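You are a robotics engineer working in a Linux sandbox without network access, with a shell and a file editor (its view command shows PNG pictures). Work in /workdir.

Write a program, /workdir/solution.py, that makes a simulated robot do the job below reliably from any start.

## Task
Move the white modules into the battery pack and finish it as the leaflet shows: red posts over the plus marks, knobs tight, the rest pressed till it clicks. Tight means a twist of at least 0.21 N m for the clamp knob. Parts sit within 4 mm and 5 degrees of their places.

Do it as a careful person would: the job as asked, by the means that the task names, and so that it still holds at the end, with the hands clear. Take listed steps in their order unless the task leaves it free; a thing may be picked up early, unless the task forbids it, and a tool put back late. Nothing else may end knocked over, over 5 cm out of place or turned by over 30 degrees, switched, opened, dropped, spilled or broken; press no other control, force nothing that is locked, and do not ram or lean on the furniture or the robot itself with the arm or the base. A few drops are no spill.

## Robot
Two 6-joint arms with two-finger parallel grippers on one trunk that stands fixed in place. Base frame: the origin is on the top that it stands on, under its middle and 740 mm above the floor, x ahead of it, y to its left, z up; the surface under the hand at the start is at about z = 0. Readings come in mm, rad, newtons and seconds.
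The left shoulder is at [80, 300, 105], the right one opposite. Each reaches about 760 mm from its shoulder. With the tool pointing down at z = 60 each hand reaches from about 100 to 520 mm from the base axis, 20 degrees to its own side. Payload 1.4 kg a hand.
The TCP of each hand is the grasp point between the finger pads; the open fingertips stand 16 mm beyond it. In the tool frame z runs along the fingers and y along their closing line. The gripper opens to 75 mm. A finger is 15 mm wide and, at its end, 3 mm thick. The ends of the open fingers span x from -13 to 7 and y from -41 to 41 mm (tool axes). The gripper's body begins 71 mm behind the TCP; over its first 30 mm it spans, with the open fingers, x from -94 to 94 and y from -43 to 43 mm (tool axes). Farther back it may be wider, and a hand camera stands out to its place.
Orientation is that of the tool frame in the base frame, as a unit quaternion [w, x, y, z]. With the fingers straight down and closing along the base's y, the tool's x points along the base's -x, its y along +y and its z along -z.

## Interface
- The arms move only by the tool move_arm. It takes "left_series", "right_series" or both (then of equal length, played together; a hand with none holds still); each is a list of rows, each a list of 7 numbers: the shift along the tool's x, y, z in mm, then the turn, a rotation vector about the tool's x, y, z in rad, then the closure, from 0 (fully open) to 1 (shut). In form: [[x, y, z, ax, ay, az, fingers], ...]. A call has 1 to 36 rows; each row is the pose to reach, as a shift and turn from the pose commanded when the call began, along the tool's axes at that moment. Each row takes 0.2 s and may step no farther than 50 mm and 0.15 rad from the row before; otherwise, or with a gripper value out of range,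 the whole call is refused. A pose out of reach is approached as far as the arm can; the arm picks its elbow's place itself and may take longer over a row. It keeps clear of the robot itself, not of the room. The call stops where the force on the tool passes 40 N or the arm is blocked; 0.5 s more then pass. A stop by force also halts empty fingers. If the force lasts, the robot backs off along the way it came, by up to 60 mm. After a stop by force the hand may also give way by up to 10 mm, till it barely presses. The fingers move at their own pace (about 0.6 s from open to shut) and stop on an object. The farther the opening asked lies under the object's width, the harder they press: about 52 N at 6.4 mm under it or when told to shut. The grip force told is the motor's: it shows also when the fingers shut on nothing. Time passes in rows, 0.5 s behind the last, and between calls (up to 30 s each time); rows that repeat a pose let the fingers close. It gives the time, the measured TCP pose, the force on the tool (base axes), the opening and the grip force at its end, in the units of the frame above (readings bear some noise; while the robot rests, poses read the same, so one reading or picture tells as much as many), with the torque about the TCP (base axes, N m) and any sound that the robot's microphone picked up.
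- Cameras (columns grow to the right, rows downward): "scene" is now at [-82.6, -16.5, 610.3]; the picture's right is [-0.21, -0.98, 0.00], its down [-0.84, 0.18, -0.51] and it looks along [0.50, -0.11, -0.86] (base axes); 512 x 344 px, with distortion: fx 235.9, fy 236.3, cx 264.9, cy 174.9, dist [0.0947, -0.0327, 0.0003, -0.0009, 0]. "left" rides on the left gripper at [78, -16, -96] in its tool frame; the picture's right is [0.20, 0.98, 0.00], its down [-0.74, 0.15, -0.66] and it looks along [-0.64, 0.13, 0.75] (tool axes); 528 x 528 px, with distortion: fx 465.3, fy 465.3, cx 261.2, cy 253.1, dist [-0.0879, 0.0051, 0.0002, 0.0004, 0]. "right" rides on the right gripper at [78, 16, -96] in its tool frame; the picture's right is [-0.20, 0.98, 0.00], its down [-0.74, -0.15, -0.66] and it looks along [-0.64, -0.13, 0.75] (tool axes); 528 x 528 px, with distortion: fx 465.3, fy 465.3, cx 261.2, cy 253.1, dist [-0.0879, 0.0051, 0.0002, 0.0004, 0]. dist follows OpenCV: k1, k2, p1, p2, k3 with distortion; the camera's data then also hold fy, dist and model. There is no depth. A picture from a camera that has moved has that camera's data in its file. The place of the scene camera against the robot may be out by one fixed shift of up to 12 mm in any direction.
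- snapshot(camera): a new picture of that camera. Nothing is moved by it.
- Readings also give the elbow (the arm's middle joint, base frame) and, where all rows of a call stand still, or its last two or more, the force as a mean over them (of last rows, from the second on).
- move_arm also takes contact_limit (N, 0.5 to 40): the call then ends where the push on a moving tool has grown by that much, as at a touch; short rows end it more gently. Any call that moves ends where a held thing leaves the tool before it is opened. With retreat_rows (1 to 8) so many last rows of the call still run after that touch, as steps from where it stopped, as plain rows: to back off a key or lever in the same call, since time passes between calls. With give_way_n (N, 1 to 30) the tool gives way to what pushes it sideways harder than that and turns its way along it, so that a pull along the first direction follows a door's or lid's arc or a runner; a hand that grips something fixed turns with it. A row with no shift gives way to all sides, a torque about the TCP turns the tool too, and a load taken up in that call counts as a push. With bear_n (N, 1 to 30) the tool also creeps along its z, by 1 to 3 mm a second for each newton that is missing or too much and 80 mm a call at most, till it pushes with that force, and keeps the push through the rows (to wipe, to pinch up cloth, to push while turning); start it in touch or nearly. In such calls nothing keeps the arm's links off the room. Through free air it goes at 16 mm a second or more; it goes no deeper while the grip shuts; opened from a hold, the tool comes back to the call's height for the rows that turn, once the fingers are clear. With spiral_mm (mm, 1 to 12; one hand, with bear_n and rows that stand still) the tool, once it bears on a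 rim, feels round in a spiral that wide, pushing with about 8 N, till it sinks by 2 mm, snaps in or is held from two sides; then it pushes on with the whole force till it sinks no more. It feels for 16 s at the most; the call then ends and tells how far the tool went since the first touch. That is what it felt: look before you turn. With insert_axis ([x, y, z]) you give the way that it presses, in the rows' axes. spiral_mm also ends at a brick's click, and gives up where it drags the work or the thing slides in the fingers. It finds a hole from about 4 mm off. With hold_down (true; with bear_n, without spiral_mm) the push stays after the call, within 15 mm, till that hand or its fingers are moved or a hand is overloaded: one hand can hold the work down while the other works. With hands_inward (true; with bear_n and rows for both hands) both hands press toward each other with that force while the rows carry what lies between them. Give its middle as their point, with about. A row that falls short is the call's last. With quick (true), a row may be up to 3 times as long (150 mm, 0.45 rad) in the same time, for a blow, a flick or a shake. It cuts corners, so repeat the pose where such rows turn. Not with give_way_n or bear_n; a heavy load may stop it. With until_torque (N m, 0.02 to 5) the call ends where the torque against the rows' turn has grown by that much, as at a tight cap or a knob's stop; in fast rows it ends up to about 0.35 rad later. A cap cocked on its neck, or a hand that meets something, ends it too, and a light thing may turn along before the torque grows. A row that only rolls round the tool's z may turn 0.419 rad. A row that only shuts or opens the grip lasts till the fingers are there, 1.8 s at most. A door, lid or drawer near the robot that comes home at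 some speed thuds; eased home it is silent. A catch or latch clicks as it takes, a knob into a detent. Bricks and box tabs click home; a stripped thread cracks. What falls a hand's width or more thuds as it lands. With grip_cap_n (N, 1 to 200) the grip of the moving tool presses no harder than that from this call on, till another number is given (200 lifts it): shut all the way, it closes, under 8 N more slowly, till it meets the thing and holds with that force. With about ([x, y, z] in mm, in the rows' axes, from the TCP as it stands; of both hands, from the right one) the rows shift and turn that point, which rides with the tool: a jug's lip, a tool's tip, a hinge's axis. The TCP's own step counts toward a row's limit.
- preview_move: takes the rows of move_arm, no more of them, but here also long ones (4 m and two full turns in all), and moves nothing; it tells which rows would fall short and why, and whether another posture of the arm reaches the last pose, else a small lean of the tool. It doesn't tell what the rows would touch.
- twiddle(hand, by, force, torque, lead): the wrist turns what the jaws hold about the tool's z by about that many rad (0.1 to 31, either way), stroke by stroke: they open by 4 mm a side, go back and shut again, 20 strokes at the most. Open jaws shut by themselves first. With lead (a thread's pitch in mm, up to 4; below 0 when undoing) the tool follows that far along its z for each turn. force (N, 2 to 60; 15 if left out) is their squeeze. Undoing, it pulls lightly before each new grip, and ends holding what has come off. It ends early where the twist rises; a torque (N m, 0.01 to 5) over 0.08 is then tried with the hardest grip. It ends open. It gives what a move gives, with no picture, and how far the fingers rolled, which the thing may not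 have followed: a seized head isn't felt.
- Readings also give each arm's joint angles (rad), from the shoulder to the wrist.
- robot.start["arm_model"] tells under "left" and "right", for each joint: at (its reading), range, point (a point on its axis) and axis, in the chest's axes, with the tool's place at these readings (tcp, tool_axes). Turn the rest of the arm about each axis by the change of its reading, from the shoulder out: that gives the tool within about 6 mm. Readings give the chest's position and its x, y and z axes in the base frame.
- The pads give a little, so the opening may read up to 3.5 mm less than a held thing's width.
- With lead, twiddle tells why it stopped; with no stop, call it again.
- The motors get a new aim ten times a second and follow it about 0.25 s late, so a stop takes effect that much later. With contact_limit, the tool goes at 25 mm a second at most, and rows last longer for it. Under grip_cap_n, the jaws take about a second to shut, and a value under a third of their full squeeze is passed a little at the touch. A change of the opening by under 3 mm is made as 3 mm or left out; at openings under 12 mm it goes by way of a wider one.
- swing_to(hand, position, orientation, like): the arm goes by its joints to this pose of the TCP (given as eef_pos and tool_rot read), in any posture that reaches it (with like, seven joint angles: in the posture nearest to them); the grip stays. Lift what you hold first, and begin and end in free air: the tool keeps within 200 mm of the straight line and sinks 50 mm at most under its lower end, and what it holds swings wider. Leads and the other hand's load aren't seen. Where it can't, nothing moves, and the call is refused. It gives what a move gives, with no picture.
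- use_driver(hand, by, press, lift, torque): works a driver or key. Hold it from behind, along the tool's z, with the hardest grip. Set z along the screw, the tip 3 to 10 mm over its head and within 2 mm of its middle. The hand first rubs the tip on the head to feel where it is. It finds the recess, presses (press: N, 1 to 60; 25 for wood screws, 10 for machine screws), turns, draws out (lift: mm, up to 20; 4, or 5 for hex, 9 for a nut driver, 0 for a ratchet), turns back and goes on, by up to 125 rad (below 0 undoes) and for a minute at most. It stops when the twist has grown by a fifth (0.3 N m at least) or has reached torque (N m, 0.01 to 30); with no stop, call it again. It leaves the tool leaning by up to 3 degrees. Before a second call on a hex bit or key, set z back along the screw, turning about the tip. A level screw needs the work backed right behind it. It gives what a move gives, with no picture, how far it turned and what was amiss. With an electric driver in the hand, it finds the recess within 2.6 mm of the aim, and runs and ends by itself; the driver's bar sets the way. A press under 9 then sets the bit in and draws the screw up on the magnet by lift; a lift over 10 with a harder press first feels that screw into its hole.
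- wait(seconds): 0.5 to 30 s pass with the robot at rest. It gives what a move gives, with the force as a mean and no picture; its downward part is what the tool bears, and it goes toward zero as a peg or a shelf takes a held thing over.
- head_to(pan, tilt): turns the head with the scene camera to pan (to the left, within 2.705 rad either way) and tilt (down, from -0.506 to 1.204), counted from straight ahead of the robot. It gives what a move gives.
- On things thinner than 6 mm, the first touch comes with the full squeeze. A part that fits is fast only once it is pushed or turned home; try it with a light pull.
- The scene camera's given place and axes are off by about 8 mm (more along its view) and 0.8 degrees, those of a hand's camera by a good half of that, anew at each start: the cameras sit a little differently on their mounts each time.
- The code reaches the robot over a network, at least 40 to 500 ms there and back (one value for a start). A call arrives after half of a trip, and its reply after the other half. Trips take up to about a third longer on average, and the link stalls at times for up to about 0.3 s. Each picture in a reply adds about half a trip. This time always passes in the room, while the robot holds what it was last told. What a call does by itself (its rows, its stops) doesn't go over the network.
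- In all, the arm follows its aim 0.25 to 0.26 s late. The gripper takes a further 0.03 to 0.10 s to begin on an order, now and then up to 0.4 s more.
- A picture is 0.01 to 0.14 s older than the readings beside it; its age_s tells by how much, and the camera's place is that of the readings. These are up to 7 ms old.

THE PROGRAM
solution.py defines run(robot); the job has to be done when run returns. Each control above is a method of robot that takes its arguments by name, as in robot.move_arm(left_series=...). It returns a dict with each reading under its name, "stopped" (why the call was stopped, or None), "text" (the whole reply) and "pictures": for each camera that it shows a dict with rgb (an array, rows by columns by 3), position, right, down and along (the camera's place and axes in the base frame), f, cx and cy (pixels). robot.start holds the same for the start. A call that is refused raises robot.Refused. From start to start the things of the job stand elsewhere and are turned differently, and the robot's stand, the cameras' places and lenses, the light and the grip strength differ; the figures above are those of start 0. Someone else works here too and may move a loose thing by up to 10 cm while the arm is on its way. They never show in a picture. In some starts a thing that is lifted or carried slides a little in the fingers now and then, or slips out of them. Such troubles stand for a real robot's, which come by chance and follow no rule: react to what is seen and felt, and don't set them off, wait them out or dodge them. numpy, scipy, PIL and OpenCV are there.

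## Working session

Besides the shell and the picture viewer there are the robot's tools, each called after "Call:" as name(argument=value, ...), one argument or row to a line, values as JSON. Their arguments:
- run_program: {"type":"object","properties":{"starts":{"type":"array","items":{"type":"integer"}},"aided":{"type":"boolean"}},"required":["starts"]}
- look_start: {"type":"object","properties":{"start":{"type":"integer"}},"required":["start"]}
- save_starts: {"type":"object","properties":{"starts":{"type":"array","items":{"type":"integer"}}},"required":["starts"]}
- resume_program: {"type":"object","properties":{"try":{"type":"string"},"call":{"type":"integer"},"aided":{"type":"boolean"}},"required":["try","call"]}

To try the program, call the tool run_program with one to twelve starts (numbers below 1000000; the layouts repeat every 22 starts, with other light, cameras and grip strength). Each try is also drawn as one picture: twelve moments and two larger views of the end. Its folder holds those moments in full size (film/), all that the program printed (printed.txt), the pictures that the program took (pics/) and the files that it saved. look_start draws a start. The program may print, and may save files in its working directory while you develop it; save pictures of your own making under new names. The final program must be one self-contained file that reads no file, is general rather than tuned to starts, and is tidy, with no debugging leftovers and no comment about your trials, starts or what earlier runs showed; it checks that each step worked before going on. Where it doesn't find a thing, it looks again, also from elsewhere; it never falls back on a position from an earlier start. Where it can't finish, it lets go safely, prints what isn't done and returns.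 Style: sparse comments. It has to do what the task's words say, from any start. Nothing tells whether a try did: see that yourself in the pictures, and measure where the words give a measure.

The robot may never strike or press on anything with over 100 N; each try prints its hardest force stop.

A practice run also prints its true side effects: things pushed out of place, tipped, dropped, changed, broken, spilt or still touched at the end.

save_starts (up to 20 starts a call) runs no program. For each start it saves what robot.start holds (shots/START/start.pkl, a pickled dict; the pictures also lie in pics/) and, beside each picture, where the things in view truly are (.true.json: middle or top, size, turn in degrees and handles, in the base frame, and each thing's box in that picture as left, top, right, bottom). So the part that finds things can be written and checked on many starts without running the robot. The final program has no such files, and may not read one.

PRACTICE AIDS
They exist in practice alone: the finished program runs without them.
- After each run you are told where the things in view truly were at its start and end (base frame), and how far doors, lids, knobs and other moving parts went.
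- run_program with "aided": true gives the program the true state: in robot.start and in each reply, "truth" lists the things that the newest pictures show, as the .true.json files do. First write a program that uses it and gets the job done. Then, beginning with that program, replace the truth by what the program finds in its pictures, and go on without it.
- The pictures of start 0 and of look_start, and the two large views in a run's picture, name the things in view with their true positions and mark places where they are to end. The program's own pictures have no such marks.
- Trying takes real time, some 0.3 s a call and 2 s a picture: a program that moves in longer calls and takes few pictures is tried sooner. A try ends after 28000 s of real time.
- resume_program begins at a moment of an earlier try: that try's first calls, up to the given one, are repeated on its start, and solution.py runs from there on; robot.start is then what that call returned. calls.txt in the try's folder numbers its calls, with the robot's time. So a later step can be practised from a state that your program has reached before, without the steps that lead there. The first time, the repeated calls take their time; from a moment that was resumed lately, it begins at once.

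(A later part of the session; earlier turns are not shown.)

View /workdir/v/m.png

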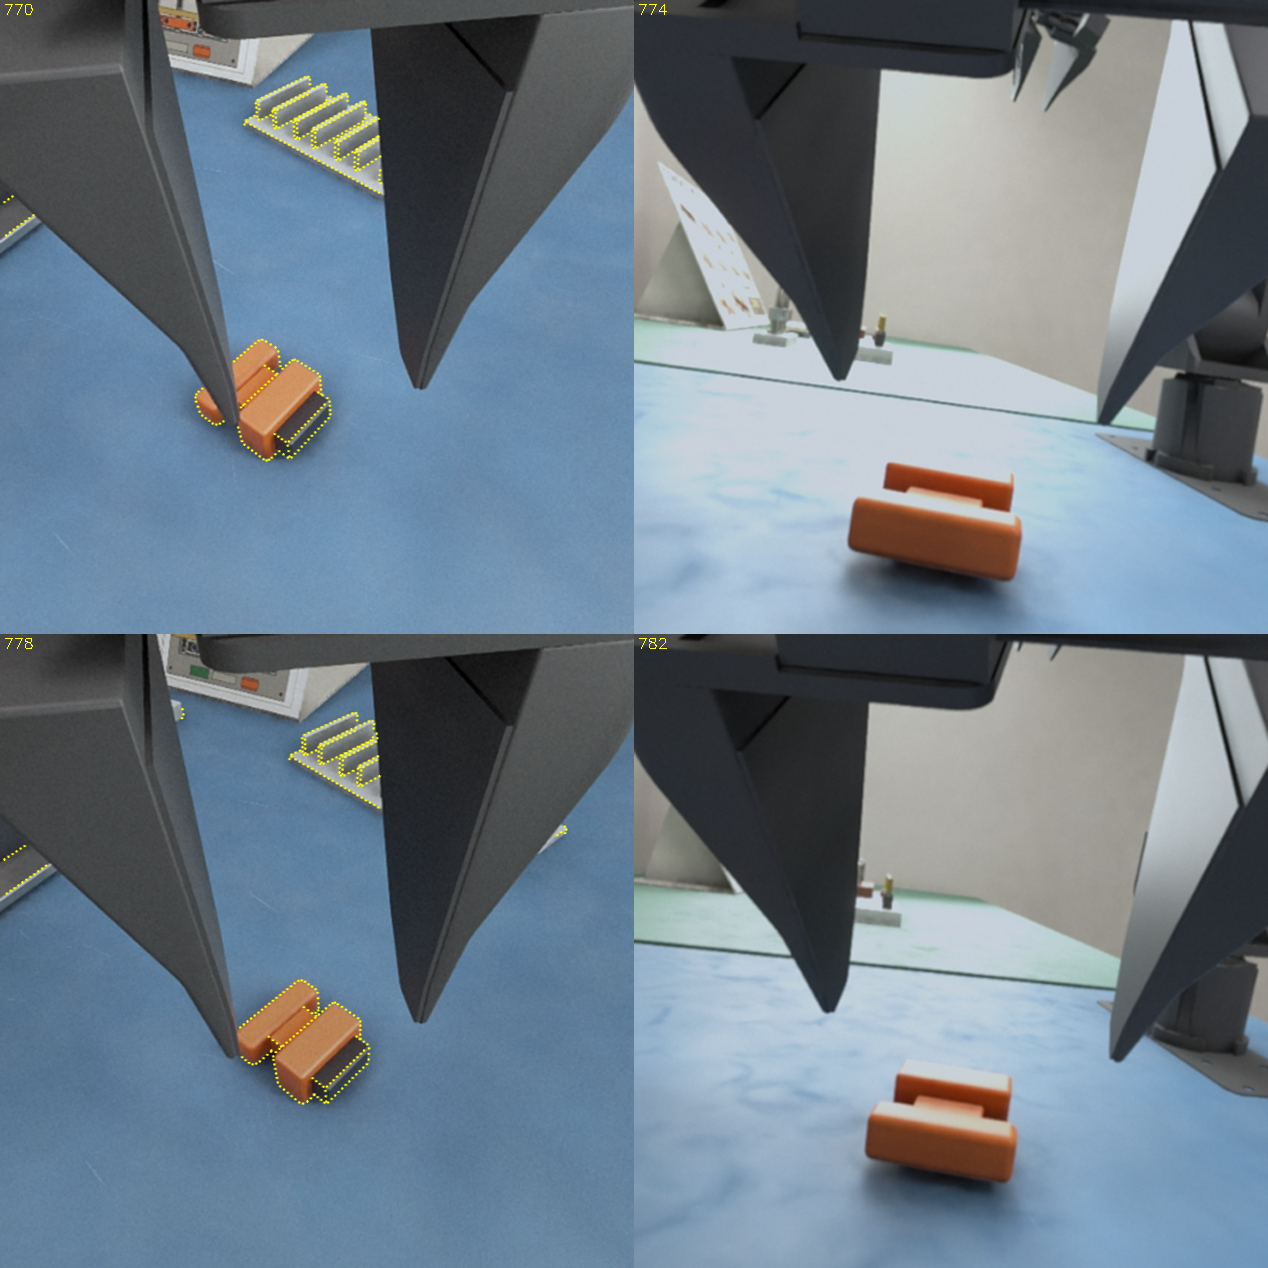

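```bash
cd /workdir; cat src/d_view.py; sed -n 1,400p src/e_world.py
```

```text
# Pictures, and the edges that a shape shows in them.

TABLE_RGB = np.array([94.0, 125.0, 155.0])


def lookup(img, uv):
    uv = np.asarray(uv, np.float32)
    grid = uv.reshape(-1, 2)
    pad = -len(grid) % 256
    grid = np.vstack([grid, np.zeros((pad + 256 * (not len(grid)), 2), np.float32)]).reshape(-1, 256, 2)
    out = cv2.remap(img, grid, None, cv2.INTER_LINEAR, borderMode=cv2.BORDER_REPLICATE)
    return out.reshape(-1, *img.shape[2:])[:uv.size // 2].reshape(*uv.shape[:-1], *img.shape[2:])


def table_colour(rgb):
    """The median colour of the blue top and the share of the picture that it fills."""
    c = rgb[::4, ::4].reshape(-1, 3).astype(float) + 10
    u, v = np.log(c[:, 0] / c[:, 1]), np.log(c[:, 2] / c[:, 1])
    blue = (v - u > 0.3) & (u > -0.75) & (u < -0.08) & (v > 0.05) & (c[:, 1] > 55)
    return (np.median(c[blue], axis=0) - 10, blue.mean()) if blue.sum() > 50 else (TABLE_RGB, 0.0)


class View:
    def __init__(self, picture, table=None):
        rgb = np.ascontiguousarray(picture["rgb"], np.uint8)
        self.h, self.w = rgb.shape[:2]
        self.f = np.array([picture["f"], picture.get("fy", picture["f"])], float)
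        self.c = np.array([picture["cx"], picture["cy"]], float)
        self.K = np.array([[self.f[0], 0, self.c[0]], [0, self.f[1], self.c[1]], [0, 0, 1]])
        dist = np.asarray(picture.get("dist", np.zeros(5)), float)
        mx, my = cv2.initUndistortRectifyMap(self.K, dist, None, self.K, (self.w, self.h), cv2.CV_32FC1)
        self.valid = ((mx > 1) & (my > 1) & (mx < self.w - 2) & (my < self.h - 2)).astype(np.float32)
        self.valid[[0, 1, -2, -1]] = self.valid[:, [0, 1, -2, -1]] = 0
        gain = (TABLE_RGB / (table_colour(rgb)[0] if table is None else table)).astype(np.float32)
        self.rgb = cv2.remap(rgb.astype(np.float32), mx, my, cv2.INTER_CUBIC, borderMode=cv2.BORDER_REPLICATE) * gain
        c = np.maximum(cv2.GaussianBlur(self.rgb, (0, 0), 0.6), 0) + 10
        u, v = np.log(c[..., 0] / c[..., 1]), np.log(c[..., 2] / c[..., 1])
        burnt = cv2.remap(rgb.min(2), mx, my, cv2.INTER_LINEAR) > 235
        self.glare = 0.7 * (cv2.remap(rgb[..., :2].min(2), mx, my, cv2.INTER_LINEAR) > 225).astype(np.float32)
        self.hue, self.sat = np.degrees(np.arctan2(v, u)), np.where(burnt, 0, np.hypot(u, v))
        self.light = np.log(c.mean(2) / (TABLE_RGB.mean() + 10))
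        axes = np.column_stack([picture["right"], picture["down"], picture["along"]])
        left, _, right = np.linalg.svd(axes)
        self.told = pose(picture["position"], left @ right)
        rays = self.rays(np.stack(np.meshgrid(np.arange(self.w), np.arange(self.h)), -1))
        dip = -rays @ self.told[2, :3] / np.linalg.norm(rays, axis=-1)
        self.sheen = np.interp(dip, (0, 0.1, 0.25, 0.45), (0, 0.6, 0.5, 0)) * np.clip(1 + 3 * self.light, 0, 1)
        self.maps = {}

    def like(self, colour):
        """How well each pixel fits a colour, from 0 to 1; sheen pales bright colours at a grazing angle."""
        colour = COLOUR_NAMES[colour] if not isinstance(colour, str) else colour
        if colour not in self.maps:
            hue, spread, s0, s1, l0, l1 = COLOURS[colour]
            s1 = s1 + 0.5 * np.clip(0.7 - np.exp(self.light), 0, 0.25) * (colour == "dark")
            off = np.maximum(np.abs((self.hue - hue + 180) % 360 - 180) - spread, 0) / 7
            pale = np.maximum(np.maximum(s0 * (1 - self.sheen) - self.sat, self.sat - s1), 0) / (0.035 + 0.15 * s0)
            dim = np.maximum(np.maximum(math.log(l0 + 0.01) - self.light, self.light - math.log(l1)), 0) / 0.18
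            self.maps[colour] = np.exp(-0.5 * (off ** 2 + pale ** 2 + dim ** 2)).astype(np.float32)
        return self.maps[colour]

    def likes(self, colours, uv):
        out = np.ones(uv.shape[:-1], np.float32)
        for c in np.unique(colours):
            if c != ANY:
                out[colours == c] = lookup(np.maximum(self.like(c), self.glare) if c in METALS else self.like(c), uv[colours == c])
        return out

    def project(self, P):
        return P[..., :2] / np.maximum(P[..., 2:], 1.0) * self.f + self.c

    def rays(self, uv):
        uv = np.asarray(uv, float)
        return np.concatenate([(uv - self.c) / self.f, np.ones(uv.shape[:-1] + (1,))], -1)

    def on_level(self, camera, uv, z):
        d = self.rays(uv) @ camera[:3, :3].T
        return camera[:3, 3] + d * ((z - camera[2, 3]) / np.minimum(d[..., 2:], -0.02))


def cast(rays, camera, scene):
    """Inverse depth, colour and index of what rays (camera's frame) hit in scene, a list of (shape, pose)."""
    near = np.maximum(-(rays @ camera[2, :3]) / max(camera[2, 3], 1.0), 0)
    colour = np.where(near > 1 / 1100, TABLE, ANY)
    which = np.full(len(rays), -1)
    lengths = np.linalg.norm(rays, axis=1)
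    for k, (shape, T) in enumerate(scene):
        M = inv(T) @ camera
        to = (shape.middle - M[:3, 3]) @ M[:3, :3]
        gap = to @ to - shape.radius ** 2
        rows = np.flatnonzero(rays @ to > math.sqrt(gap) * lengths) if gap > 0 else np.arange(len(rays))
        if len(rows):
            w, solid = shape.cast(M[:3, 3], rays[rows] @ M[:3, :3].T)
            hit = w > near[rows]
            rows = rows[hit]
            near[rows], colour[rows], which[rows] = w[hit], shape.colours[solid[hit]], k
    return near, colour, which


class Edges:
    """Points on the edges that scene[index] shows, with their normals in the picture and the colours beside them."""

    def __init__(self, view, camera, scene, index, step=4.0, most=700, border=0):
        shape, T = scene[index]
        M = inv(camera) @ T
        front = shape.planes[:, :3] @ inv(M)[:3, 3] > shape.planes[:, 3]
        a, b, f1, f2, crease = shape.edges.T
        P = apply(M, shape.corners)
        ids = np.flatnonzero(((front[f1] != front[f2]) | (front[f1] & (crease > 0))) & (np.maximum(P[a, 2], P[b, 2]) > 30))
        A, B = P[a[ids]], P[b[ids]]
        za, zb = np.maximum(A[:, 2], 30), np.maximum(B[:, 2], 30)
        t0, t1 = (za - A[:, 2]) / (zb - A[:, 2] + 1e-9), 1 - (zb - B[:, 2]) / (za - B[:, 2] + 1e-9)
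        count = np.linalg.norm(view.project(A + t1[:, None] * (B - A)) - view.project(A + t0[:, None] * (B - A)), axis=1) / step
        count = np.where(count > 0.35, np.clip(np.round(count), 1, 400), 0).astype(int)
        k = np.repeat(np.arange(len(ids)), count)
        s = (np.arange(count.sum()) - (np.cumsum(count) - count)[k] + 0.5) / count[k]
        edge, t = ids[k], t0[k] + (t1 - t0)[k] * s * za[k] / (s * za[k] + (1 - s) * zb[k])
        along = P[b[edge]] - P[a[edge]]
        Q = P[a[edge]] + t[:, None] * along
        uv = view.project(Q)
        d = view.project(Q + 1e-3 * along) - uv
        normal = np.column_stack([-d[:, 1], d[:, 0]]) / (np.linalg.norm(d, axis=1, keepdims=True) + 1e-12)
        keep = (Q[:, 2] > 30) & (uv.min(1) > -border) & (uv[:, 0] < view.w + border) & (uv[:, 1] < view.h + border)
        keep = np.flatnonzero(keep if border else keep & (lookup(view.valid, uv) > 0.99))
        edge, t, Q, uv, normal = edge[keep], t[keep], Q[keep], uv[keep], normal[keep]

        reach = np.array([0, -0.7, 0.7, -2.2, 2.2])[:, None, None]
        near, colour, which = (v.reshape(5, -1) for v in cast(view.rays(uv + reach * normal).reshape(-1, 3), camera, scene))
        own = 1 / Q[:, 2]
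        kink = np.abs(near[1] + near[2] - 2 * own) * view.f[0] / (0.7 * own)
        keep = (near[0] < 1 / (Q[:, 2] - 0.3)) & ((which[1] == index) | (which[2] == index))
        keep &= (near[3:].max(0) < 1 / (Q[:, 2] - 4)) | np.all((which[3:] == index) | (near[3:] < own), axis=0)
        keep &= (colour[1] != colour[2]) | (kink > 0.5)
        keep &= (colour[3] != colour[4]) | (colour[1] == colour[2])
        keep &= (colour[1] == colour[3]) & (colour[2] == colour[4])
        keep = np.flatnonzero(keep)
        self.thinned = max(1.0, len(keep) / most)
        keep = keep[(np.arange(min(most, len(keep))) * self.thinned).astype(int)]
        self.edge, self.t, self.uv, self.normal = edge[keep], t[keep], uv[keep], normal[keep]
        self.points = apply(inv(M), Q[keep])
        self.left, self.right = colour[3, keep], colour[4, keep]
        self.telling = self.left != self.right
        self.length = step * self.thinned

    def __len__(self):
        return len(self.t)

    def search(self, view, reach, keep=3):
        """The likeliest places of each edge along its normal, and how well they fit."""
        s = np.arange(-reach - 3, reach + 3.1, 0.5)
        line = self.uv[:, None] + s[None, :, None] * self.normal[:, None]
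        aside = 1.2 * self.normal[:, None, ::-1] * (1, -1)
        rgb = (lookup(view.rgb, line) + lookup(view.rgb, line + aside) + lookup(view.rgb, line - aside)) / 3
        grad = np.linalg.norm(rgb[:, 7:-1 - 2] + rgb[:, 6:-2 - 2] - rgb[:, 4:-4 - 2] - rgb[:, 3:-5 - 2], axis=2) / 3
        line, s = line[:, 5:-5], s[6:-6]
        level = rgb[:, 6:-6].mean(2)
        before, here, after = grad[:, :-2], grad[:, 1:-1], grad[:, 2:]
        line = line[:, 1:-1]
        off = 2.5 * self.normal[:, None]
        score = (view.likes(self.left, line - off) + 0.02) * (view.likes(self.right, line + off) + 0.02)
        rising = np.sign(rgb[:, 8:-4].sum(2) - rgb[:, 4:-8].sum(2))
        score[rising * (SHADE[self.right] - SHADE[self.left])[:, None] == -2] = 0
        floor = (2.5 + 0.04 * level) ** 2
        score = score * here ** 2 / (here ** 2 + floor * np.where(self.telling, 4, 1)[:, None])
        score *= (here >= before) & (here > after) & (lookup(view.valid, line) > 0.99)
        place = s + 0.25 * np.clip((after - before) / np.maximum(2 * here - before - after, 1e-6), -1, 1)
        best = np.argsort(-score, axis=1)[:, :keep]
        self.found, self.score = np.take_along_axis(place, best, 1), np.take_along_axis(score, best, 1)
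        self.score[~self.telling] *= 0.5
        return self

    def errors(self, view, M, sigma):
        """The points in the camera's frame at pose M, how far each lies off its found edge, and its weight."""
        Q = apply(M, self.points)
        r = self.found - np.sum((view.project(Q) - self.uv) * self.normal, axis=1)[:, None]
        w = self.score * np.exp(-0.5 * (r / sigma) ** 2)
        total = w.sum(1)
        return Q, (w * r).sum(1) / (total + 1e-9), total / (total + 0.15)

    def jacobian(self, view, Q, about=0.0):
        """Derivatives of the errors by a shift and a turn of the points, in the camera's frame."""
        g = self.normal * view.f / Q[:, 2:]
        g = np.column_stack([g, -np.sum(g * Q[:, :2], axis=1) / Q[:, 2]])
        return np.hstack([g, np.cross(Q - about, g)])

    def agreement(self, view, uv, gap=2.5):
        """How well the colours beside the edges fit if these stand at uv (edges by guesses by 2), for each guess."""
        k = self.telling
        off = gap * self.normal[k][:, None]
        fit = view.likes(self.left[k], uv[k] - off) * view.likes(self.right[k], uv[k] + off)
        swapped = view.likes(self.left[k], uv[k] + off) * view.likes(self.right[k], uv[k] - off)
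        inside = lookup(view.valid, uv[k])
        return ((fit - 0.7 * swapped * fit) * inside).sum(0) / (0.5 * inside.sum(0) + 0.5 * k.sum() + 1e-6)


# What is believed about the arms' errors, the cameras and the things: one Kalman filter.

TOLD_MOUNT = {"left": pose((78.3, -16.15, -95.4), rot((-0.5997, -0.4876, 1.3035))),
              "right": pose((78.1, 16.2, -97.9), rot((-0.5147, -0.6328, 1.6893)))}
OFFSET, FLEX, PLAY, BASE, SLACK, MOUNT = (slice(6 * k, 6 * k + 6) for k in range(6))
ARM_MEAN = np.concatenate([np.zeros(6), np.array([0, 0.04, -0.04, 0.42, 0.55, 0]) * DEG,
                           np.array([-0.18, -0.05, 0, -0.07, -0.13, -0.09]) * DEG, spread((0, 0, -1.3), (0, -1, 0)), np.zeros(12)])
ARM_SD = np.concatenate([np.array([0.7, 0.7, 0.7, 2.4, 1.6, 3.2]) * DEG, np.array([0, 0.05, 0.06, 0.15, 0.15, 0]) * DEG,
                         np.full(6, 0.06 * DEG), spread((9, 4, 2.5), (0.4, 0.5, 0)), spread(0.35, 0.09), spread(3.5, 0.3)])
ON_TABLE = spread((60, 60, 0.15), (0.1, 0.1, 15))
LYING = spread((60, 60, 0.8), (2.5, 2.5, 15))
PERCHED = spread((8, 8, 5), 9)


class Thing:
    def __init__(self, kind, T, at):
        self.kind, self.shape, self.T, self.at = kind, kind.shape, T, at
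        self.hand, self.width = None, 0.0
        self.loose, self.fallen, self.dropped = kind.mass > 0, False, False
        self.support = self.setbacks = self.unseen = self.votes = 0

    def __repr__(self):
        return self.kind.name


class Posture:
    """An arm as it is read: its joints, the way each moved last, the finger gap and the force that it exerts."""

    def __init__(self, hand):
        self.hand, self.q, self.way, self.gap, self.push = hand, np.zeros(6), np.zeros(6), 75.0, np.zeros(6)
        self.held = None
        self.seen_at = None

    def weight(self, frames):
        torque = own_weight(frames)
        if self.held:
            centre = apply(frames[-1] @ self.held.T, self.held.shape.middle)
            torque = torque + torque_of(frames, centre, np.array([0, 0, -9.81 * self.held.kind.mass]))
        return torque


class World:
    def __init__(self):
        self.arms = {hand: Posture(hand) for hand in HANDS}
        self.at = {"left": slice(0, 36), "right": slice(36, 72), "scene": slice(72, 78)}
        self.x = np.concatenate([ARM_MEAN, ARM_MEAN, np.zeros(6)])
        self.x[self.at["right"]][MOUNT][2] = 2.5
        self.P = np.diag(np.concatenate([ARM_SD, ARM_SD, spread(10, 0.7)]) ** 2)
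        self.head, self.things, self.spare = None, [], []
        self.rng = np.random.default_rng(0)

    def all(self, kind):
        return [thing for thing in self.things if thing.kind is kind]

    def add(self, kind, T, sd, like=None):
        if not self.spare:
            self.spare.append(slice(len(self.P), len(self.P) + 6))
            self.P = np.pad(self.P, (0, 6))
        thing = Thing(kind, T, self.spare.pop())
        self.things.append(thing)
        self.define(thing, T, sd, like)
        return thing

    def remove(self, thing):
        self.things.remove(thing)
        self.spare.append(thing.at)

    def define(self, thing, T, sd, like=None):
        """Sets a thing's pose anew; like, a pose and its derivatives, is what it stands or hangs on."""
        thing.T = T
        J = np.zeros((6, len(self.P)))
        if like is not None:
            J[:, :like[1].shape[1]] = lever(T[:3, 3] - like[0][:3, 3]) @ like[1]
        JP = J @ self.P
        self.P[thing.at], self.P[:, thing.at] = JP, JP.T
        self.P[thing.at, thing.at] = JP @ J.T + np.diag(sd ** 2)

    def loosen(self, at, sd, arm=np.zeros(3)):
        self.P[at, at] += lever(arm) @ np.diag(sd ** 2) @ lever(arm).T

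    def shake(self, things, shift):
        """Allows for things having slid by that much on the table, all together."""
        J = np.zeros((len(self.P), 6))
        for thing in things:
            J[thing.at] = lever(thing.T[:3, 3] - things[0].T[:3, 3]) * spread((shift, shift, 0), (0, 0, shift / 4))
        self.P += J @ J.T

    def attach(self, thing, hand, grasp):
        """Hands a thing over to the fingers, which centre it and square it up as they shut."""
        (T, JT), (W, JW) = self.tool(hand, True), self.place(thing)
        kept = np.array([1, 0, 1, 0, 1, 0])
        off = kept * difference(inv(T) @ W @ grasp.T, np.eye(4))
        J = kept[:, None] * (both_turned(T).T @ (lever(T[:3, 3] - W[:3, 3]) @ JW - JT))
        thing.hand, thing.width, self.arms[hand].held = hand, grasp.width, thing
        thing.setbacks = thing.unseen = 0
        self.define(thing, nudged(np.eye(4), off) @ inv(grasp.T), np.zeros(6), (np.eye(4), J))
        self.loosen(thing.at, spread((0.6, 0.4, 0.6), (0.7, 1.5, 0.7)), thing.T[:3, 3])

    def detach(self, thing, T, sd, like):
        self.arms[thing.hand].held, thing.hand = None, None
        self.define(thing, T, sd, like)

    def arm_pose(self, hand, q, way, derivatives=False):
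        x, arm = self.x[self.at[hand]], self.arms[hand]
        weight = arm.weight(chain(hand, q)) - arm.push
        frames = chain(hand, q + x[OFFSET] + x[FLEX] * weight + x[PLAY] * way)
        foot = pose(arm_foot(hand))
        base = nudged(foot, x[BASE]) @ inv(foot)
        T = nudged(base @ frames[-1], x[SLACK])
        if not derivatives:
            return T
        J, joints = np.zeros((6, len(self.P))), both_turned(base) @ jacobian(frames)
        J[:, self.at[hand]][:, :30] = np.hstack([joints, joints * weight, joints * way, lever(T[:3, 3] - foot[:3, 3]), np.eye(6)])
        return T, J

    def tool(self, hand, derivatives=False):
        return self.arm_pose(hand, self.arms[hand].q, self.arms[hand].way, derivatives)

    def joints_for(self, hand, T, way):
        """The readings at which the tool truly stands at T."""
        q = within_limits(self.rough_joints(hand, T)[0])
        for _ in range(2):
            q = reach(hand, T @ inv(self.arm_pose(hand, q, way)) @ fk(hand, q))
        return q

    def rough_joints(self, hand, tools):
        """Roughly the readings for one or many poses of the tool, and how far they stay inside the arm's limits."""
        x, foot = self.x[self.at[hand]], pose(arm_foot(hand))
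        return ik(hand, foot @ inv(nudged(foot, x[BASE])) @ tools, x[OFFSET])

    def links(self, hand, q):
        return chain(hand, q + self.x[self.at[hand]][OFFSET])

    def riding(self, hand, local, at):
        T, J = self.tool(hand, True)
        J = lever(T[:3, :3] @ local[:3, 3]) @ J
        J[:, at] += both_turned(T)
        return T @ local, J

    def mount(self, hand):
        return nudged(TOLD_MOUNT[hand], self.x[self.at[hand]][MOUNT])

    def camera(self, eye):
        if eye in HANDS:
            return self.riding(eye, self.mount(eye), slice(self.at[eye].stop - 6, self.at[eye].stop))
        J = np.zeros((6, len(self.P)))
        J[:, self.at[eye]] = np.eye(6)
        return nudged(self.head, self.x[self.at[eye]]), J

    def place(self, thing):
        if thing.hand:
            return self.riding(thing.hand, thing.T, thing.at)
        J = np.zeros((6, len(self.P)))
        J[:, thing.at] = np.eye(6)
        return thing.T, J

    def where(self, thing):
        return self.tool(thing.hand) @ thing.T if thing.hand else thing.T

    def robot_parts(self, eye=None):
        parts = [(TRUNK, np.eye(4))]
        for hand, arm in self.arms.items():
            parts.append((gripper_shape(round(arm.gap, 1)), self.tool(hand)))
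            if hand != eye:
                parts += list(zip(LINKS, self.links(hand, arm.q)))
        return parts

    def scene(self, eye):
        return [(thing.shape, self.where(thing)) for thing in self.things] + self.robot_parts(eye)

    def aim(self, eye, view):
        """Takes in where a camera stood for a picture."""
        if eye in HANDS:
            arm = self.arms[eye]
            arm.q = ik(eye, view.told @ inv(TOLD_MOUNT[eye]))[0]
            moved = 9.0 if arm.seen_at is None else np.abs(arm.q - arm.seen_at).max()
            keep, arm.seen_at = math.exp(-moved / 0.5 - 0.1 * (moved > 0.002)), arm.q
            at = slice(self.at[eye].start + SLACK.start, self.at[eye].start + SLACK.stop)
            self.x[at] *= keep
            self.P[at] *= keep
            self.P[:, at] *= keep
            self.loosen(at, ARM_SD[SLACK] * math.sqrt(1 - keep ** 2))
        else:
            if self.head is not None:
                self.loosen(self.at[eye], spread(8, 0.7) * angle_between(self.head, view.told))
            self.head = view.told

    def state(self):
        return self.x.copy(), [thing.T for thing in self.things]

    def set_state(self, state, change=None):
        self.x = state[0].copy() if change is None else state[0] + change[:len(self.x)]
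        for thing, T in zip(self.things, state[1]):
            thing.T = T if change is None else nudged(T, change[thing.at])

    def relative(self, eye, thing):
        """The pose of a thing (None: the eye's own gripper) in a camera's frame, and its derivatives."""
        C, JC = self.camera(eye)
        T, JT = self.place(thing) if thing else self.tool(eye, True)
        return C, inv(C) @ T, both_turned(C).T @ (JT - lever(T[:3, 3] - C[:3, 3]) @ JC)

    def sweep(self, view, edges, M, S):
        """The best change of pose M, of covariance S, by the colours beside the edges."""
        Q = apply(M, edges.points)
        values, vectors = np.linalg.eigh(S)
        L = vectors * np.sqrt(np.maximum(values, 0))
        moves = L[:3].T + np.cross(L[3:].T, (Q - M[:3, 3])[:, None])
        B = (moves[..., :2] - moves[..., 2:] * (Q[:, :2] / Q[:, 2:])[:, None]) * view.f / Q[:, None, 2:]
        values, vectors = np.linalg.eigh(np.einsum("nji,nki->jk", B, B) / len(B))
        pixels = np.sqrt(np.maximum(values, 1e-9))
        if pixels.max() < 1.8 or edges.telling.sum() < 6:
            return np.zeros(6), min(pixels.max(), 6.0)
        B = np.einsum("nji,jk->nik", B, vectors).astype(np.float32)
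        guesses = self.rng.normal(size=(int(np.clip(20 * np.prod(np.maximum(1, pixels / 2.5)), 150, 5000)), 6)) * 1.3
        guesses[0] = 0
        size = np.clip(0.12 * np.ptp(edges.uv, axis=0).min(), 1.5, 4.5)
        for gap, jitter in ((size, 3.0), (min(size, 3.0), 1.5), (min(size, 2.5), 0.0)):
            uv = edges.uv[:, None].astype(np.float32) + (B @ guesses.T.astype(np.float32)).transpose(0, 2, 1)
            best = guesses[np.argsort(0.004 * np.sum(guesses ** 2, axis=1) - edges.agreement(view, uv, gap))[:20]]
            guesses = np.vstack([best, np.repeat(best, 15, 0) + self.rng.normal(size=(300, 6)) * np.minimum(jitter / pixels, 0.5)])
        return L @ vectors @ best[0], 2.5

    def best_fit(self, eye, view, thing, doubts, arm):
        """Fits a thing under ever wider doubts, of which a wider one has to do clearly better; gives whether it fits."""
        state, P = self.state(), self.P
        best = (0.2, state, P)
        for level, doubt in enumerate(doubts):
            self.set_state(state)
            self.P = P.copy()
            self.loosen(thing.at, doubt, arm)
            merit = (self.fit(eye, view, thing, least=0.27, gate=45) or 0) - 0.11 * level
            best = max(best, (merit, self.state(), self.P), key=lambda option: option[0])
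            if best[0] > 0.66 - 0.22 * level:
                break
        self.set_state(best[1])
        self.P = best[2]
        self.last_merit = best[0] #dbg
        return best[2] is not P

    def fit(self, eye, view, thing, near=None, least=0.36, gate=30.0):
        """Fits a thing's edges in a picture; if the least share of them fits, takes the result in and gives its merit."""
        start, change = self.state(), np.zeros(len(self.P))
        index = self.things.index(thing) if thing else len(self.things) + 1 + (eye == "right") * (1 + len(LINKS))
        floor = np.diag((spread(0.12, 0.08) if eye in HANDS else spread(1.5, 0.8)) ** 2)
        C, M, H = self.relative(eye, thing)
        S = H @ self.P @ H.T + floor
        edges = Edges(view, C, self.scene(eye), index, step=5 if eye in HANDS else 2.5, most=220)
        if len(edges) < 8:
            return None
        searched = S
        if near is not None:
            N = both_turned(C).T @ np.diag(near ** -2.0) @ both_turned(C)
            searched = np.linalg.inv(np.linalg.inv(S) + N)
        offset, doubt = self.sweep(view, edges, M, searched)
        for sigma in (doubt, 1.2, 0.7) if doubt > 1.5 else (1.3, 0.7):
            pull = np.linalg.solve(S, offset)
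            change = self.P @ H.T @ pull
            self.set_state(start, change)
            C, M, H = self.relative(eye, thing)
            S, base = H @ self.P @ H.T + floor, H @ change
            edges = Edges(view, C, self.scene(eye), index, step=3.5 if eye in HANDS else 2, most=500)
            if len(edges) < 8:
                self.set_state(start)
                return None
            edges.search(view, math.ceil(2 * sigma + 1.5))
            offset = base + floor @ pull
            for wide in (1.5, 1, 1):
                moved = nudged(M, offset - base)
                Q, r, w = edges.errors(view, moved, wide * sigma)
                if thing is None:
                    w = w * (edges.points[:, 2] > -42) * edges.telling
                J = edges.jacobian(view, Q, moved[:3, 3])
                weighted = J.T * w * min(1, edges.length / 25) / (0.3 + 0.3 * sigma) ** 2
                A = weighted @ J
                offset = S @ np.linalg.solve(np.eye(6) + A @ S, A @ offset + weighted @ r)
        pull = np.linalg.solve(S, offset)
        faint = min(0.3, (0.4 * edges.telling.sum() + 4) / ((~edges.telling).sum() + 1))
        counted = np.where(edges.telling, 1.0, faint) * (True if thing else edges.points[:, 2] > -42)
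        share = float(counted @ w / (counted.sum() + 2))
        self.last_fit = dict(edges=edges, w=w, M=moved, surprise=float(pull @ offset), share=share) #dbg
        if share < least or pull @ offset > gate:
            self.set_state(start)
            return None
        PH = self.P @ H.T
        self.set_state(start, PH @ pull)
        self.P -= PH @ np.linalg.solve(np.eye(6) + A @ S, A) @ PH.T
        self.P = (self.P + self.P.T) / 2
        return share - 0.004 * pull @ offset
```

```bash
cd /workdir; cat src/i_cell.py; cat src/g_arm.py
```

```text
# Both arms and the cameras together: getting about, and finding what is on the table.

PARKED = np.array([1.35, -0.05, 1.0, 1.3, 0.0, 0.0])


class Cell:
    def __init__(self, robot):
        self.robot, self.world = robot, World()
        self.arms = {hand: Arm(robot, self.world, hand) for hand in HANDS}
        self.arms["left"].other, self.arms["right"].other = self.arms["right"], self.arms["left"]
        self.eyes = Eyes(robot, self.world)
        self.planner = Planner(self.world, self.eyes.ground)
        self.parked, self.started, self.surveyed = set(), False, False

    @property
    def chassis(self):
        return self.world.all(CHASSIS)[0]

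    def go(self, hand, q):
        self.arms[hand].follow(self.planner.path(hand, q))

    def park(self, hand):
        if hand not in self.parked:
            self.go(hand, PARKED * (SIDE[hand], 1, 1, 1, 1, 1))
            self.parked.add(hand)

    def take_up(self, hand):
        """Makes a hand the working one, with the other out of its way."""
        self.park(self.arms[hand].other.hand)
        self.parked.discard(hand)
        return self.arms[hand]

    def travel(self, hand, T):
        self.go(hand, self.take_up(hand).joints_for(T))

    def nearer_hand(self, point):
        return "left" if point[1] > 0 else "right"

    def bring_camera(self, point, distance=330.0, aside=0.0, hands=HANDS):
        """Sets a hand's camera where it sees a point; gives that hand, or None where there is no such view."""
        for hand in sorted(hands, key=lambda hand: hand != self.nearer_hand(point)):
            if np.linalg.norm(point - arm_foot(hand)) < 900:
                self.take_up(hand)
                T = self.planner.view_pose(hand, point, distance, aside)
                with contextlib.suppress(NoWay):
                    if T is not None:
                        self.travel(hand, T)
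                        return hand
        return None

    def look_at(self, point, distance=330.0, aside=0.0, hands=HANDS):
        hand = self.bring_camera(point, distance, aside, hands)
        return self.eyes.look(hand) if hand else []

    def scan(self, pans=(0.0, 0.6, -0.6), tilt=1.0):
        for hand in HANDS:
            self.park(hand)
        fitted = []
        for pan in pans:
            self.robot.head_to(pan=pan, tilt=tilt)
            fitted += self.eyes.look("scene")
        return fitted

    def lift_clear(self):
        """Raises both hands from where they start, straight up."""
        for hand, arm in self.arms.items():
            if hand not in self.parked:
                arm.follow(rows_through(hand, [arm.posture.q, self.planner.raised(hand, arm.posture.q, 240)]))

    def calibrate(self, hand):
        middle = apply(self.chassis.T, (0, -24, 10))
        toward = unit((arm_foot(hand) - middle) * (1, 1, 0)) * max(np.linalg.norm(arm_foot(hand) - middle) - 520, 0)
        for distance, aside in ((400, 0), (300, 0.9), (300, -0.9)):
            self.look_at(middle + toward, distance, aside, [hand])

    def search(self, kinds, patient=True, looks=30):
        """Follows up leads and looks over the table that nothing accounts for, till none of these kinds is missing."""
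        eyes, ground = self.eyes, self.eyes.ground
        fresh = np.min([np.linalg.norm(ground.points - arm_foot(hand), axis=-1) for hand in HANDS], axis=0) < 740
        for leaflet in self.world.all(LEAFLET):
            x, y, _ = np.moveaxis(apply(inv(leaflet.T), ground.points), -1, 0)
            fresh &= (np.abs(x) > 235 + 0.4 * y) | (y < -15)
        lost = [eyes.last_seen.pop(kind) for kind in kinds if kind in eyes.last_seen]
        for count in range(looks if patient else 9 * len(lost)):
            wanted = set(kinds) & set(eyes.missing())
            if not wanted:
                break
            if count == 12:
                eyes.lost |= wanted
                self.scan()
            eyes.leads = [(kind, T, score) for kind, T, score in eyes.leads if eyes.lacks(kind) and eyes.is_vacant(kind, T)]
            leads = [3 * score * ground.near(apply(T, kind.shape.middle), 25) for kind, T, score in eyes.leads if kind in wanted]
            worth = np.max([0.6 * ground.unexplained(self.planner.obstacles()) + 0.01 * ground.outline] + leads, axis=0)
            worth = worth + sum(1.5 * ground.near(point, 130) * ground.outline for point in lost)
            place = ground.points[np.unravel_index((worth * fresh).argmax(), worth.shape)]
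            fresh = fresh * (1 - 0.75 * ground.near(place, 80))
            self.look_at(place, 330, (0, 0.8, -0.8)[count % 3])
            dbg('search', [k.name for k in wanted], place) #dbg

    def regain(self, things):
        """Looks for things that may have been moved together, ever farther from where they were."""
        hands = [hand for hand, arm in self.world.arms.items() if not arm.held]
        for shift in (3, 12, 45):
            self.world.shake(things, shift)
            pan = math.atan2(things[0].T[1, 3], things[0].T[0, 3] + 80)
            if things[0] in self.scan([pan]) + self.look_at(things[0].T[:3, 3], hands=hands):
                return
        raise Missing(f"the {things[0]} is not where it was")

    def survey(self):
        for hand in HANDS if not self.started else ():
            self.world.fit(hand, self.eyes.view_of(hand, self.robot.start["pictures"][hand]), None, least=0.45)
        self.started = True
        self.lift_clear()
        self.scan()
        if not self.world.all(CHASSIS):
            self.scan((0.3, -0.3), 0.85)
            self.search([CHASSIS])
        if not self.world.all(CHASSIS):
            raise Missing("the chassis was not found")
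        for hand in HANDS:
            self.calibrate(hand)
        for hand in HANDS:
            self.park(hand)
        self.eyes.drop_guesses()
        self.scan()
        dbg('leaflet', [t.T[:3, 3] for t in self.world.all(LEAFLET)]) #dbg
        self.search(KINDS, looks=12)
        self.surveyed = True


# Driving an arm: its joints are soft and stick, so each is led by what it is expected to trail.

STIFFNESS = np.array([80.0, 80.0, 80.0, 10.0, 10.0, 10.0])
LEAD = np.array([0.0, 0.0, 0.0, 0.6, 0.6, 0.5])
AIM_NOISE = spread(0.55, 0.115)
FULL_GAP = 75.0


class Trouble(Exception):
    pass


class NoWay(Trouble):
    pass


class Slip(Trouble):
    pass


class Missing(Trouble):
    pass


class Lag:
    """Learns how far each joint rests short of its command, by its load and the way it moved last."""

    def __init__(self):
        self.x = np.zeros((6, 6))
        self.x[:, 2] = np.array([0.45, 0.9, 1.1, 1.35, 1.05, 0.75]) * DEG
        self.x[1:3, 3] = 0.02 * DEG
        sd = np.column_stack([np.full(6, 0.25), 3 / STIFFNESS, [0.15, 0.35, 0.35, 0.35, 0.3, 0.25], 3 / STIFFNESS,
                              np.full(6, 0.1), np.full(6, 0.08)]) * DEG
        self.local = sd[:, 4:]
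        self.P = np.array([np.diag(row ** 2) for row in sd])
        self.at = np.zeros(6)

    @staticmethod
    def terms(weight, way):
        return np.column_stack([np.ones(6), weight, way, way * np.abs(weight), np.ones(6), way])

    def expected(self, weight, way):
        return np.sum(self.x * self.terms(weight, way), axis=1)

    def learn(self, q, weight, way, lag, noise):
        keep, self.at = math.exp(-np.abs(q - self.at).max() / 0.6 - 0.02), q
        fade = np.array([1, 1, 1, 1, keep, keep])
        self.x *= fade
        self.P *= np.outer(fade, fade)
        self.P[:, [4, 5], [4, 5]] += self.local ** 2 * (1 - keep ** 2)
        for j in np.flatnonzero(way):
            h = self.terms(weight, way)[j]
            gain, miss = self.P[j] @ h, lag[j] - h @ self.x[j]
            variance = h @ gain + noise[j]
            variance *= max(1.0, abs(miss) / (2 * math.sqrt(variance)))
            self.x[j] += gain * miss / variance
            self.P[j] -= np.outer(gain, gain) / variance


def eased(count):
    t = np.arange(1, count + 1) / count
    return t * t * (3 - 2 * t)


def ways_along(path):
    """The way in which each joint is to be led in each row of a path, and how far it goes after its last turn."""
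    way, extreme, turn, ways = np.zeros(6), path[0], path[0], []
    for q in list(path[2:]) + [path[-1]]:
        moved = q - extreme
        turning = (np.abs(moved) > 0.06 * DEG) & (np.sign(moved) != way)
        way, turn = np.where(turning, np.sign(moved), way), np.where(turning, extreme, turn)
        extreme = np.where(moved * way > 0, q, extreme)
        ways.append(way)
    return np.array(ways), np.where(turn == path[0], np.inf, np.abs(extreme - turn))


class Arm:
    def __init__(self, robot, world, hand):
        self.robot, self.world, self.hand = robot, world, hand
        self.posture, self.lag = world.arms[hand], Lag()
        self.closure, self.push, self.push_at = 0.0, 0.0, np.zeros(3)
        self.sounds, self.other, self.adrift = [], None, False
        self.read(robot.start)
        self.command = self.reading

    def read(self, reply):
        self.reading = pose(reply[self.hand + "_eef_pos"], from_quat(reply[self.hand + "_tool_rot"]))
        self.posture.q = ik(self.hand, self.reading)[0]
        self.posture.gap = float(reply[self.hand + "_finger_gap"])
        self.torque = np.array(reply[self.hand + "_torque"], float)

    def call(self, name, **arguments):
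        reply = getattr(self.robot, name)(**arguments)
        self.read(reply)
        self.other.read(reply)
        if reply.get("heard"):
            self.sounds.append(str(reply["heard"]))
        for arm in (self, self.other) if reply.get("stopped") else ():
            arm.command, arm.adrift = arm.reading, True
        return reply

    def heard(self, *words):
        return any(word in sound for sound in self.sounds for word in words)

    @property
    def tool(self):
        return self.world.tool(self.hand)

    def anchor(self):
        """Makes the commanded pose a known one; a stop of either arm leaves it unknown."""
        self.push, self.posture.push = 0.0, np.zeros(6)
        T = fk(self.hand, self.led(self.posture.q, np.zeros(6), 0.0)[0])
        self.adrift = True
        with contextlib.suppress(self.robot.Refused):
            if not self.call("swing_to", hand=self.hand, position=T[:3, 3].tolist(), orientation=to_quat(T[:3, :3]),
                             like=joints_as_read(self.hand, self.posture.q))["stopped"]:
                self.command, self.adrift = T, False

    def led(self, q, way, push):
        """The command under which the joints rest at q, pushing down with that force."""
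        frames = chain(self.hand, q)
        own, weight = own_weight(frames), self.posture.weight(frames)
        exerted = torque_of(frames, apply(frames[-1], self.push_at), np.array([0, 0, -push]))
        return q + self.lag.expected(weight, way) + (exerted + own - weight) / STIFFNESS, weight, exerted

    def send(self, commands, **limits):
        """Gives True where one of the limits has ended the move."""
        poses = [self.command]
        for target in commands:
            T = fk(self.hand, within_limits(target, 0.005))
            parts = int(max(np.linalg.norm(T[:3, 3] - poses[-1][:3, 3]) / 46, angle_between(T, poses[-1]) / 0.135)) + 1
            poses += [blend(poses[-1], T, k / parts) for k in range(1, parts + 1)]
        for first in range(1, len(poses), 36):
            steps = [inv(self.command) @ T for T in poses[first:first + 36]]
            rows = [[*D[:3, 3].tolist(), *rotvec(D[:3, :3]).tolist(), self.closure] for D in steps]
            reply = self.call("move_arm", **{self.hand + "_series": rows}, **limits)
            short = any("out of reach" in key for key in reply)
            if reply["stopped"] or short:
                self.command = self.reading
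                self.anchor()
            else:
                self.command = poses[first:first + 36][-1]
            if reply["stopped"] and limits:
                return True
            if reply["stopped"]:
                raise (Slip if "left the tool" in reply["stopped"] else Trouble)(reply["stopped"].split(";")[0])
            if any("leant on" in key for key in reply):
                raise Trouble(f"the {self.hand} arm touches something")
            if short and first + 36 < len(poses):
                raise Trouble(f"the {self.hand} arm falls short")
        return False

    def follow(self, path, push=0.0, touching=False, **limits):
        """Takes the joints through a path of readings, while the downward push goes over to that force."""
        if self.adrift and not self.push:
            self.anchor()
        count = max(len(path), math.ceil(abs(push - self.push) / 4))
        path = np.array([self.posture.q] + list(path) + [path[-1]] * (count - len(path) + 2))
        pushes = self.push + (push - self.push) * np.minimum(np.arange(1, len(path)) / count, 1)
        ways, run = ways_along(path)
        commands = [self.led(q, way, force)[0] + LEAD * step
                    for q, way, force, step in zip(path[1:], ways, pushes, np.diff(path, axis=0))]
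        resting, weight, exerted = self.led(path[-1], np.zeros(6), push)
        touching = touching or push or self.push
        self.push, self.posture.push = push, exerted
        if self.send(commands + ([] if push else [resting]), **limits):
            return True
        self.posture.way = np.where(ways[-1] != 0, ways[-1], self.posture.way)
        if not touching:
            if np.linalg.norm(fk(self.hand, path[-1])[:3, 3] - self.reading[:3, 3]) > 22:
                self.relax()
                raise Trouble(f"the {self.hand} arm is held up")
            LAGS.append((self.hand, self.posture.held and (self.posture.held.kind.name, apply(self.posture.held.T, self.posture.held.shape.middle)), path[-1], self.posture.q, ways[-1], run, self.led(path[-1], ways[-1], 0)[0], len(path))) #dbg
            inverse = np.linalg.pinv(jacobian(chain(self.hand, path[-1])))
            lag = self.lag.expected(weight, ways[-1]) + path[-1] - self.posture.q
            self.lag.learn(path[-1], weight, ways[-1] * (run > 0.5 * DEG), lag, inverse ** 2 @ AIM_NOISE ** 2 + (0.05 * DEG) ** 2)
        return False

    def joints_for(self, T):
        return self.world.joints_for(self.hand, T, self.posture.way)

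    def line(self, A, B, step=20.0):
        count = math.ceil(1.5 * max(np.linalg.norm(B[:3, 3] - A[:3, 3]) / step, angle_between(A, B) / 0.08))
        return [self.joints_for(blend(A, B, s)) for s in eased(max(count, 3))]

    def move(self, T, step=20.0, **how):
        return self.follow(self.line(self.tool, T, step), **how)

    def miss(self, T, points):
        """How far points that ride with the tool are from their places at pose T; height counts for less."""
        return float(np.linalg.norm((apply(self.tool, points) - apply(T, points)) * (1, 1, 0.5), axis=1).max())

    def settle(self, T, points, within, tries=5):
        for attempt in range(tries):
            if self.miss(T, points) < within * (1 + 0.15 * attempt):
                break
            self.move(T, 10)
        return self.miss(T, points)

    def relax(self):
        self.follow([self.posture.q], touching=True)

    def holds(self, width):
        return self.closure == 1 and -5 < self.posture.gap - width < 4.5

    def grip(self, gap):
        self.closure = float(np.clip(1 - gap / FULL_GAP, 0, 1))
        self.call("move_arm", **{self.hand + "_series": [[0.0] * 6 + [self.closure]]})
```

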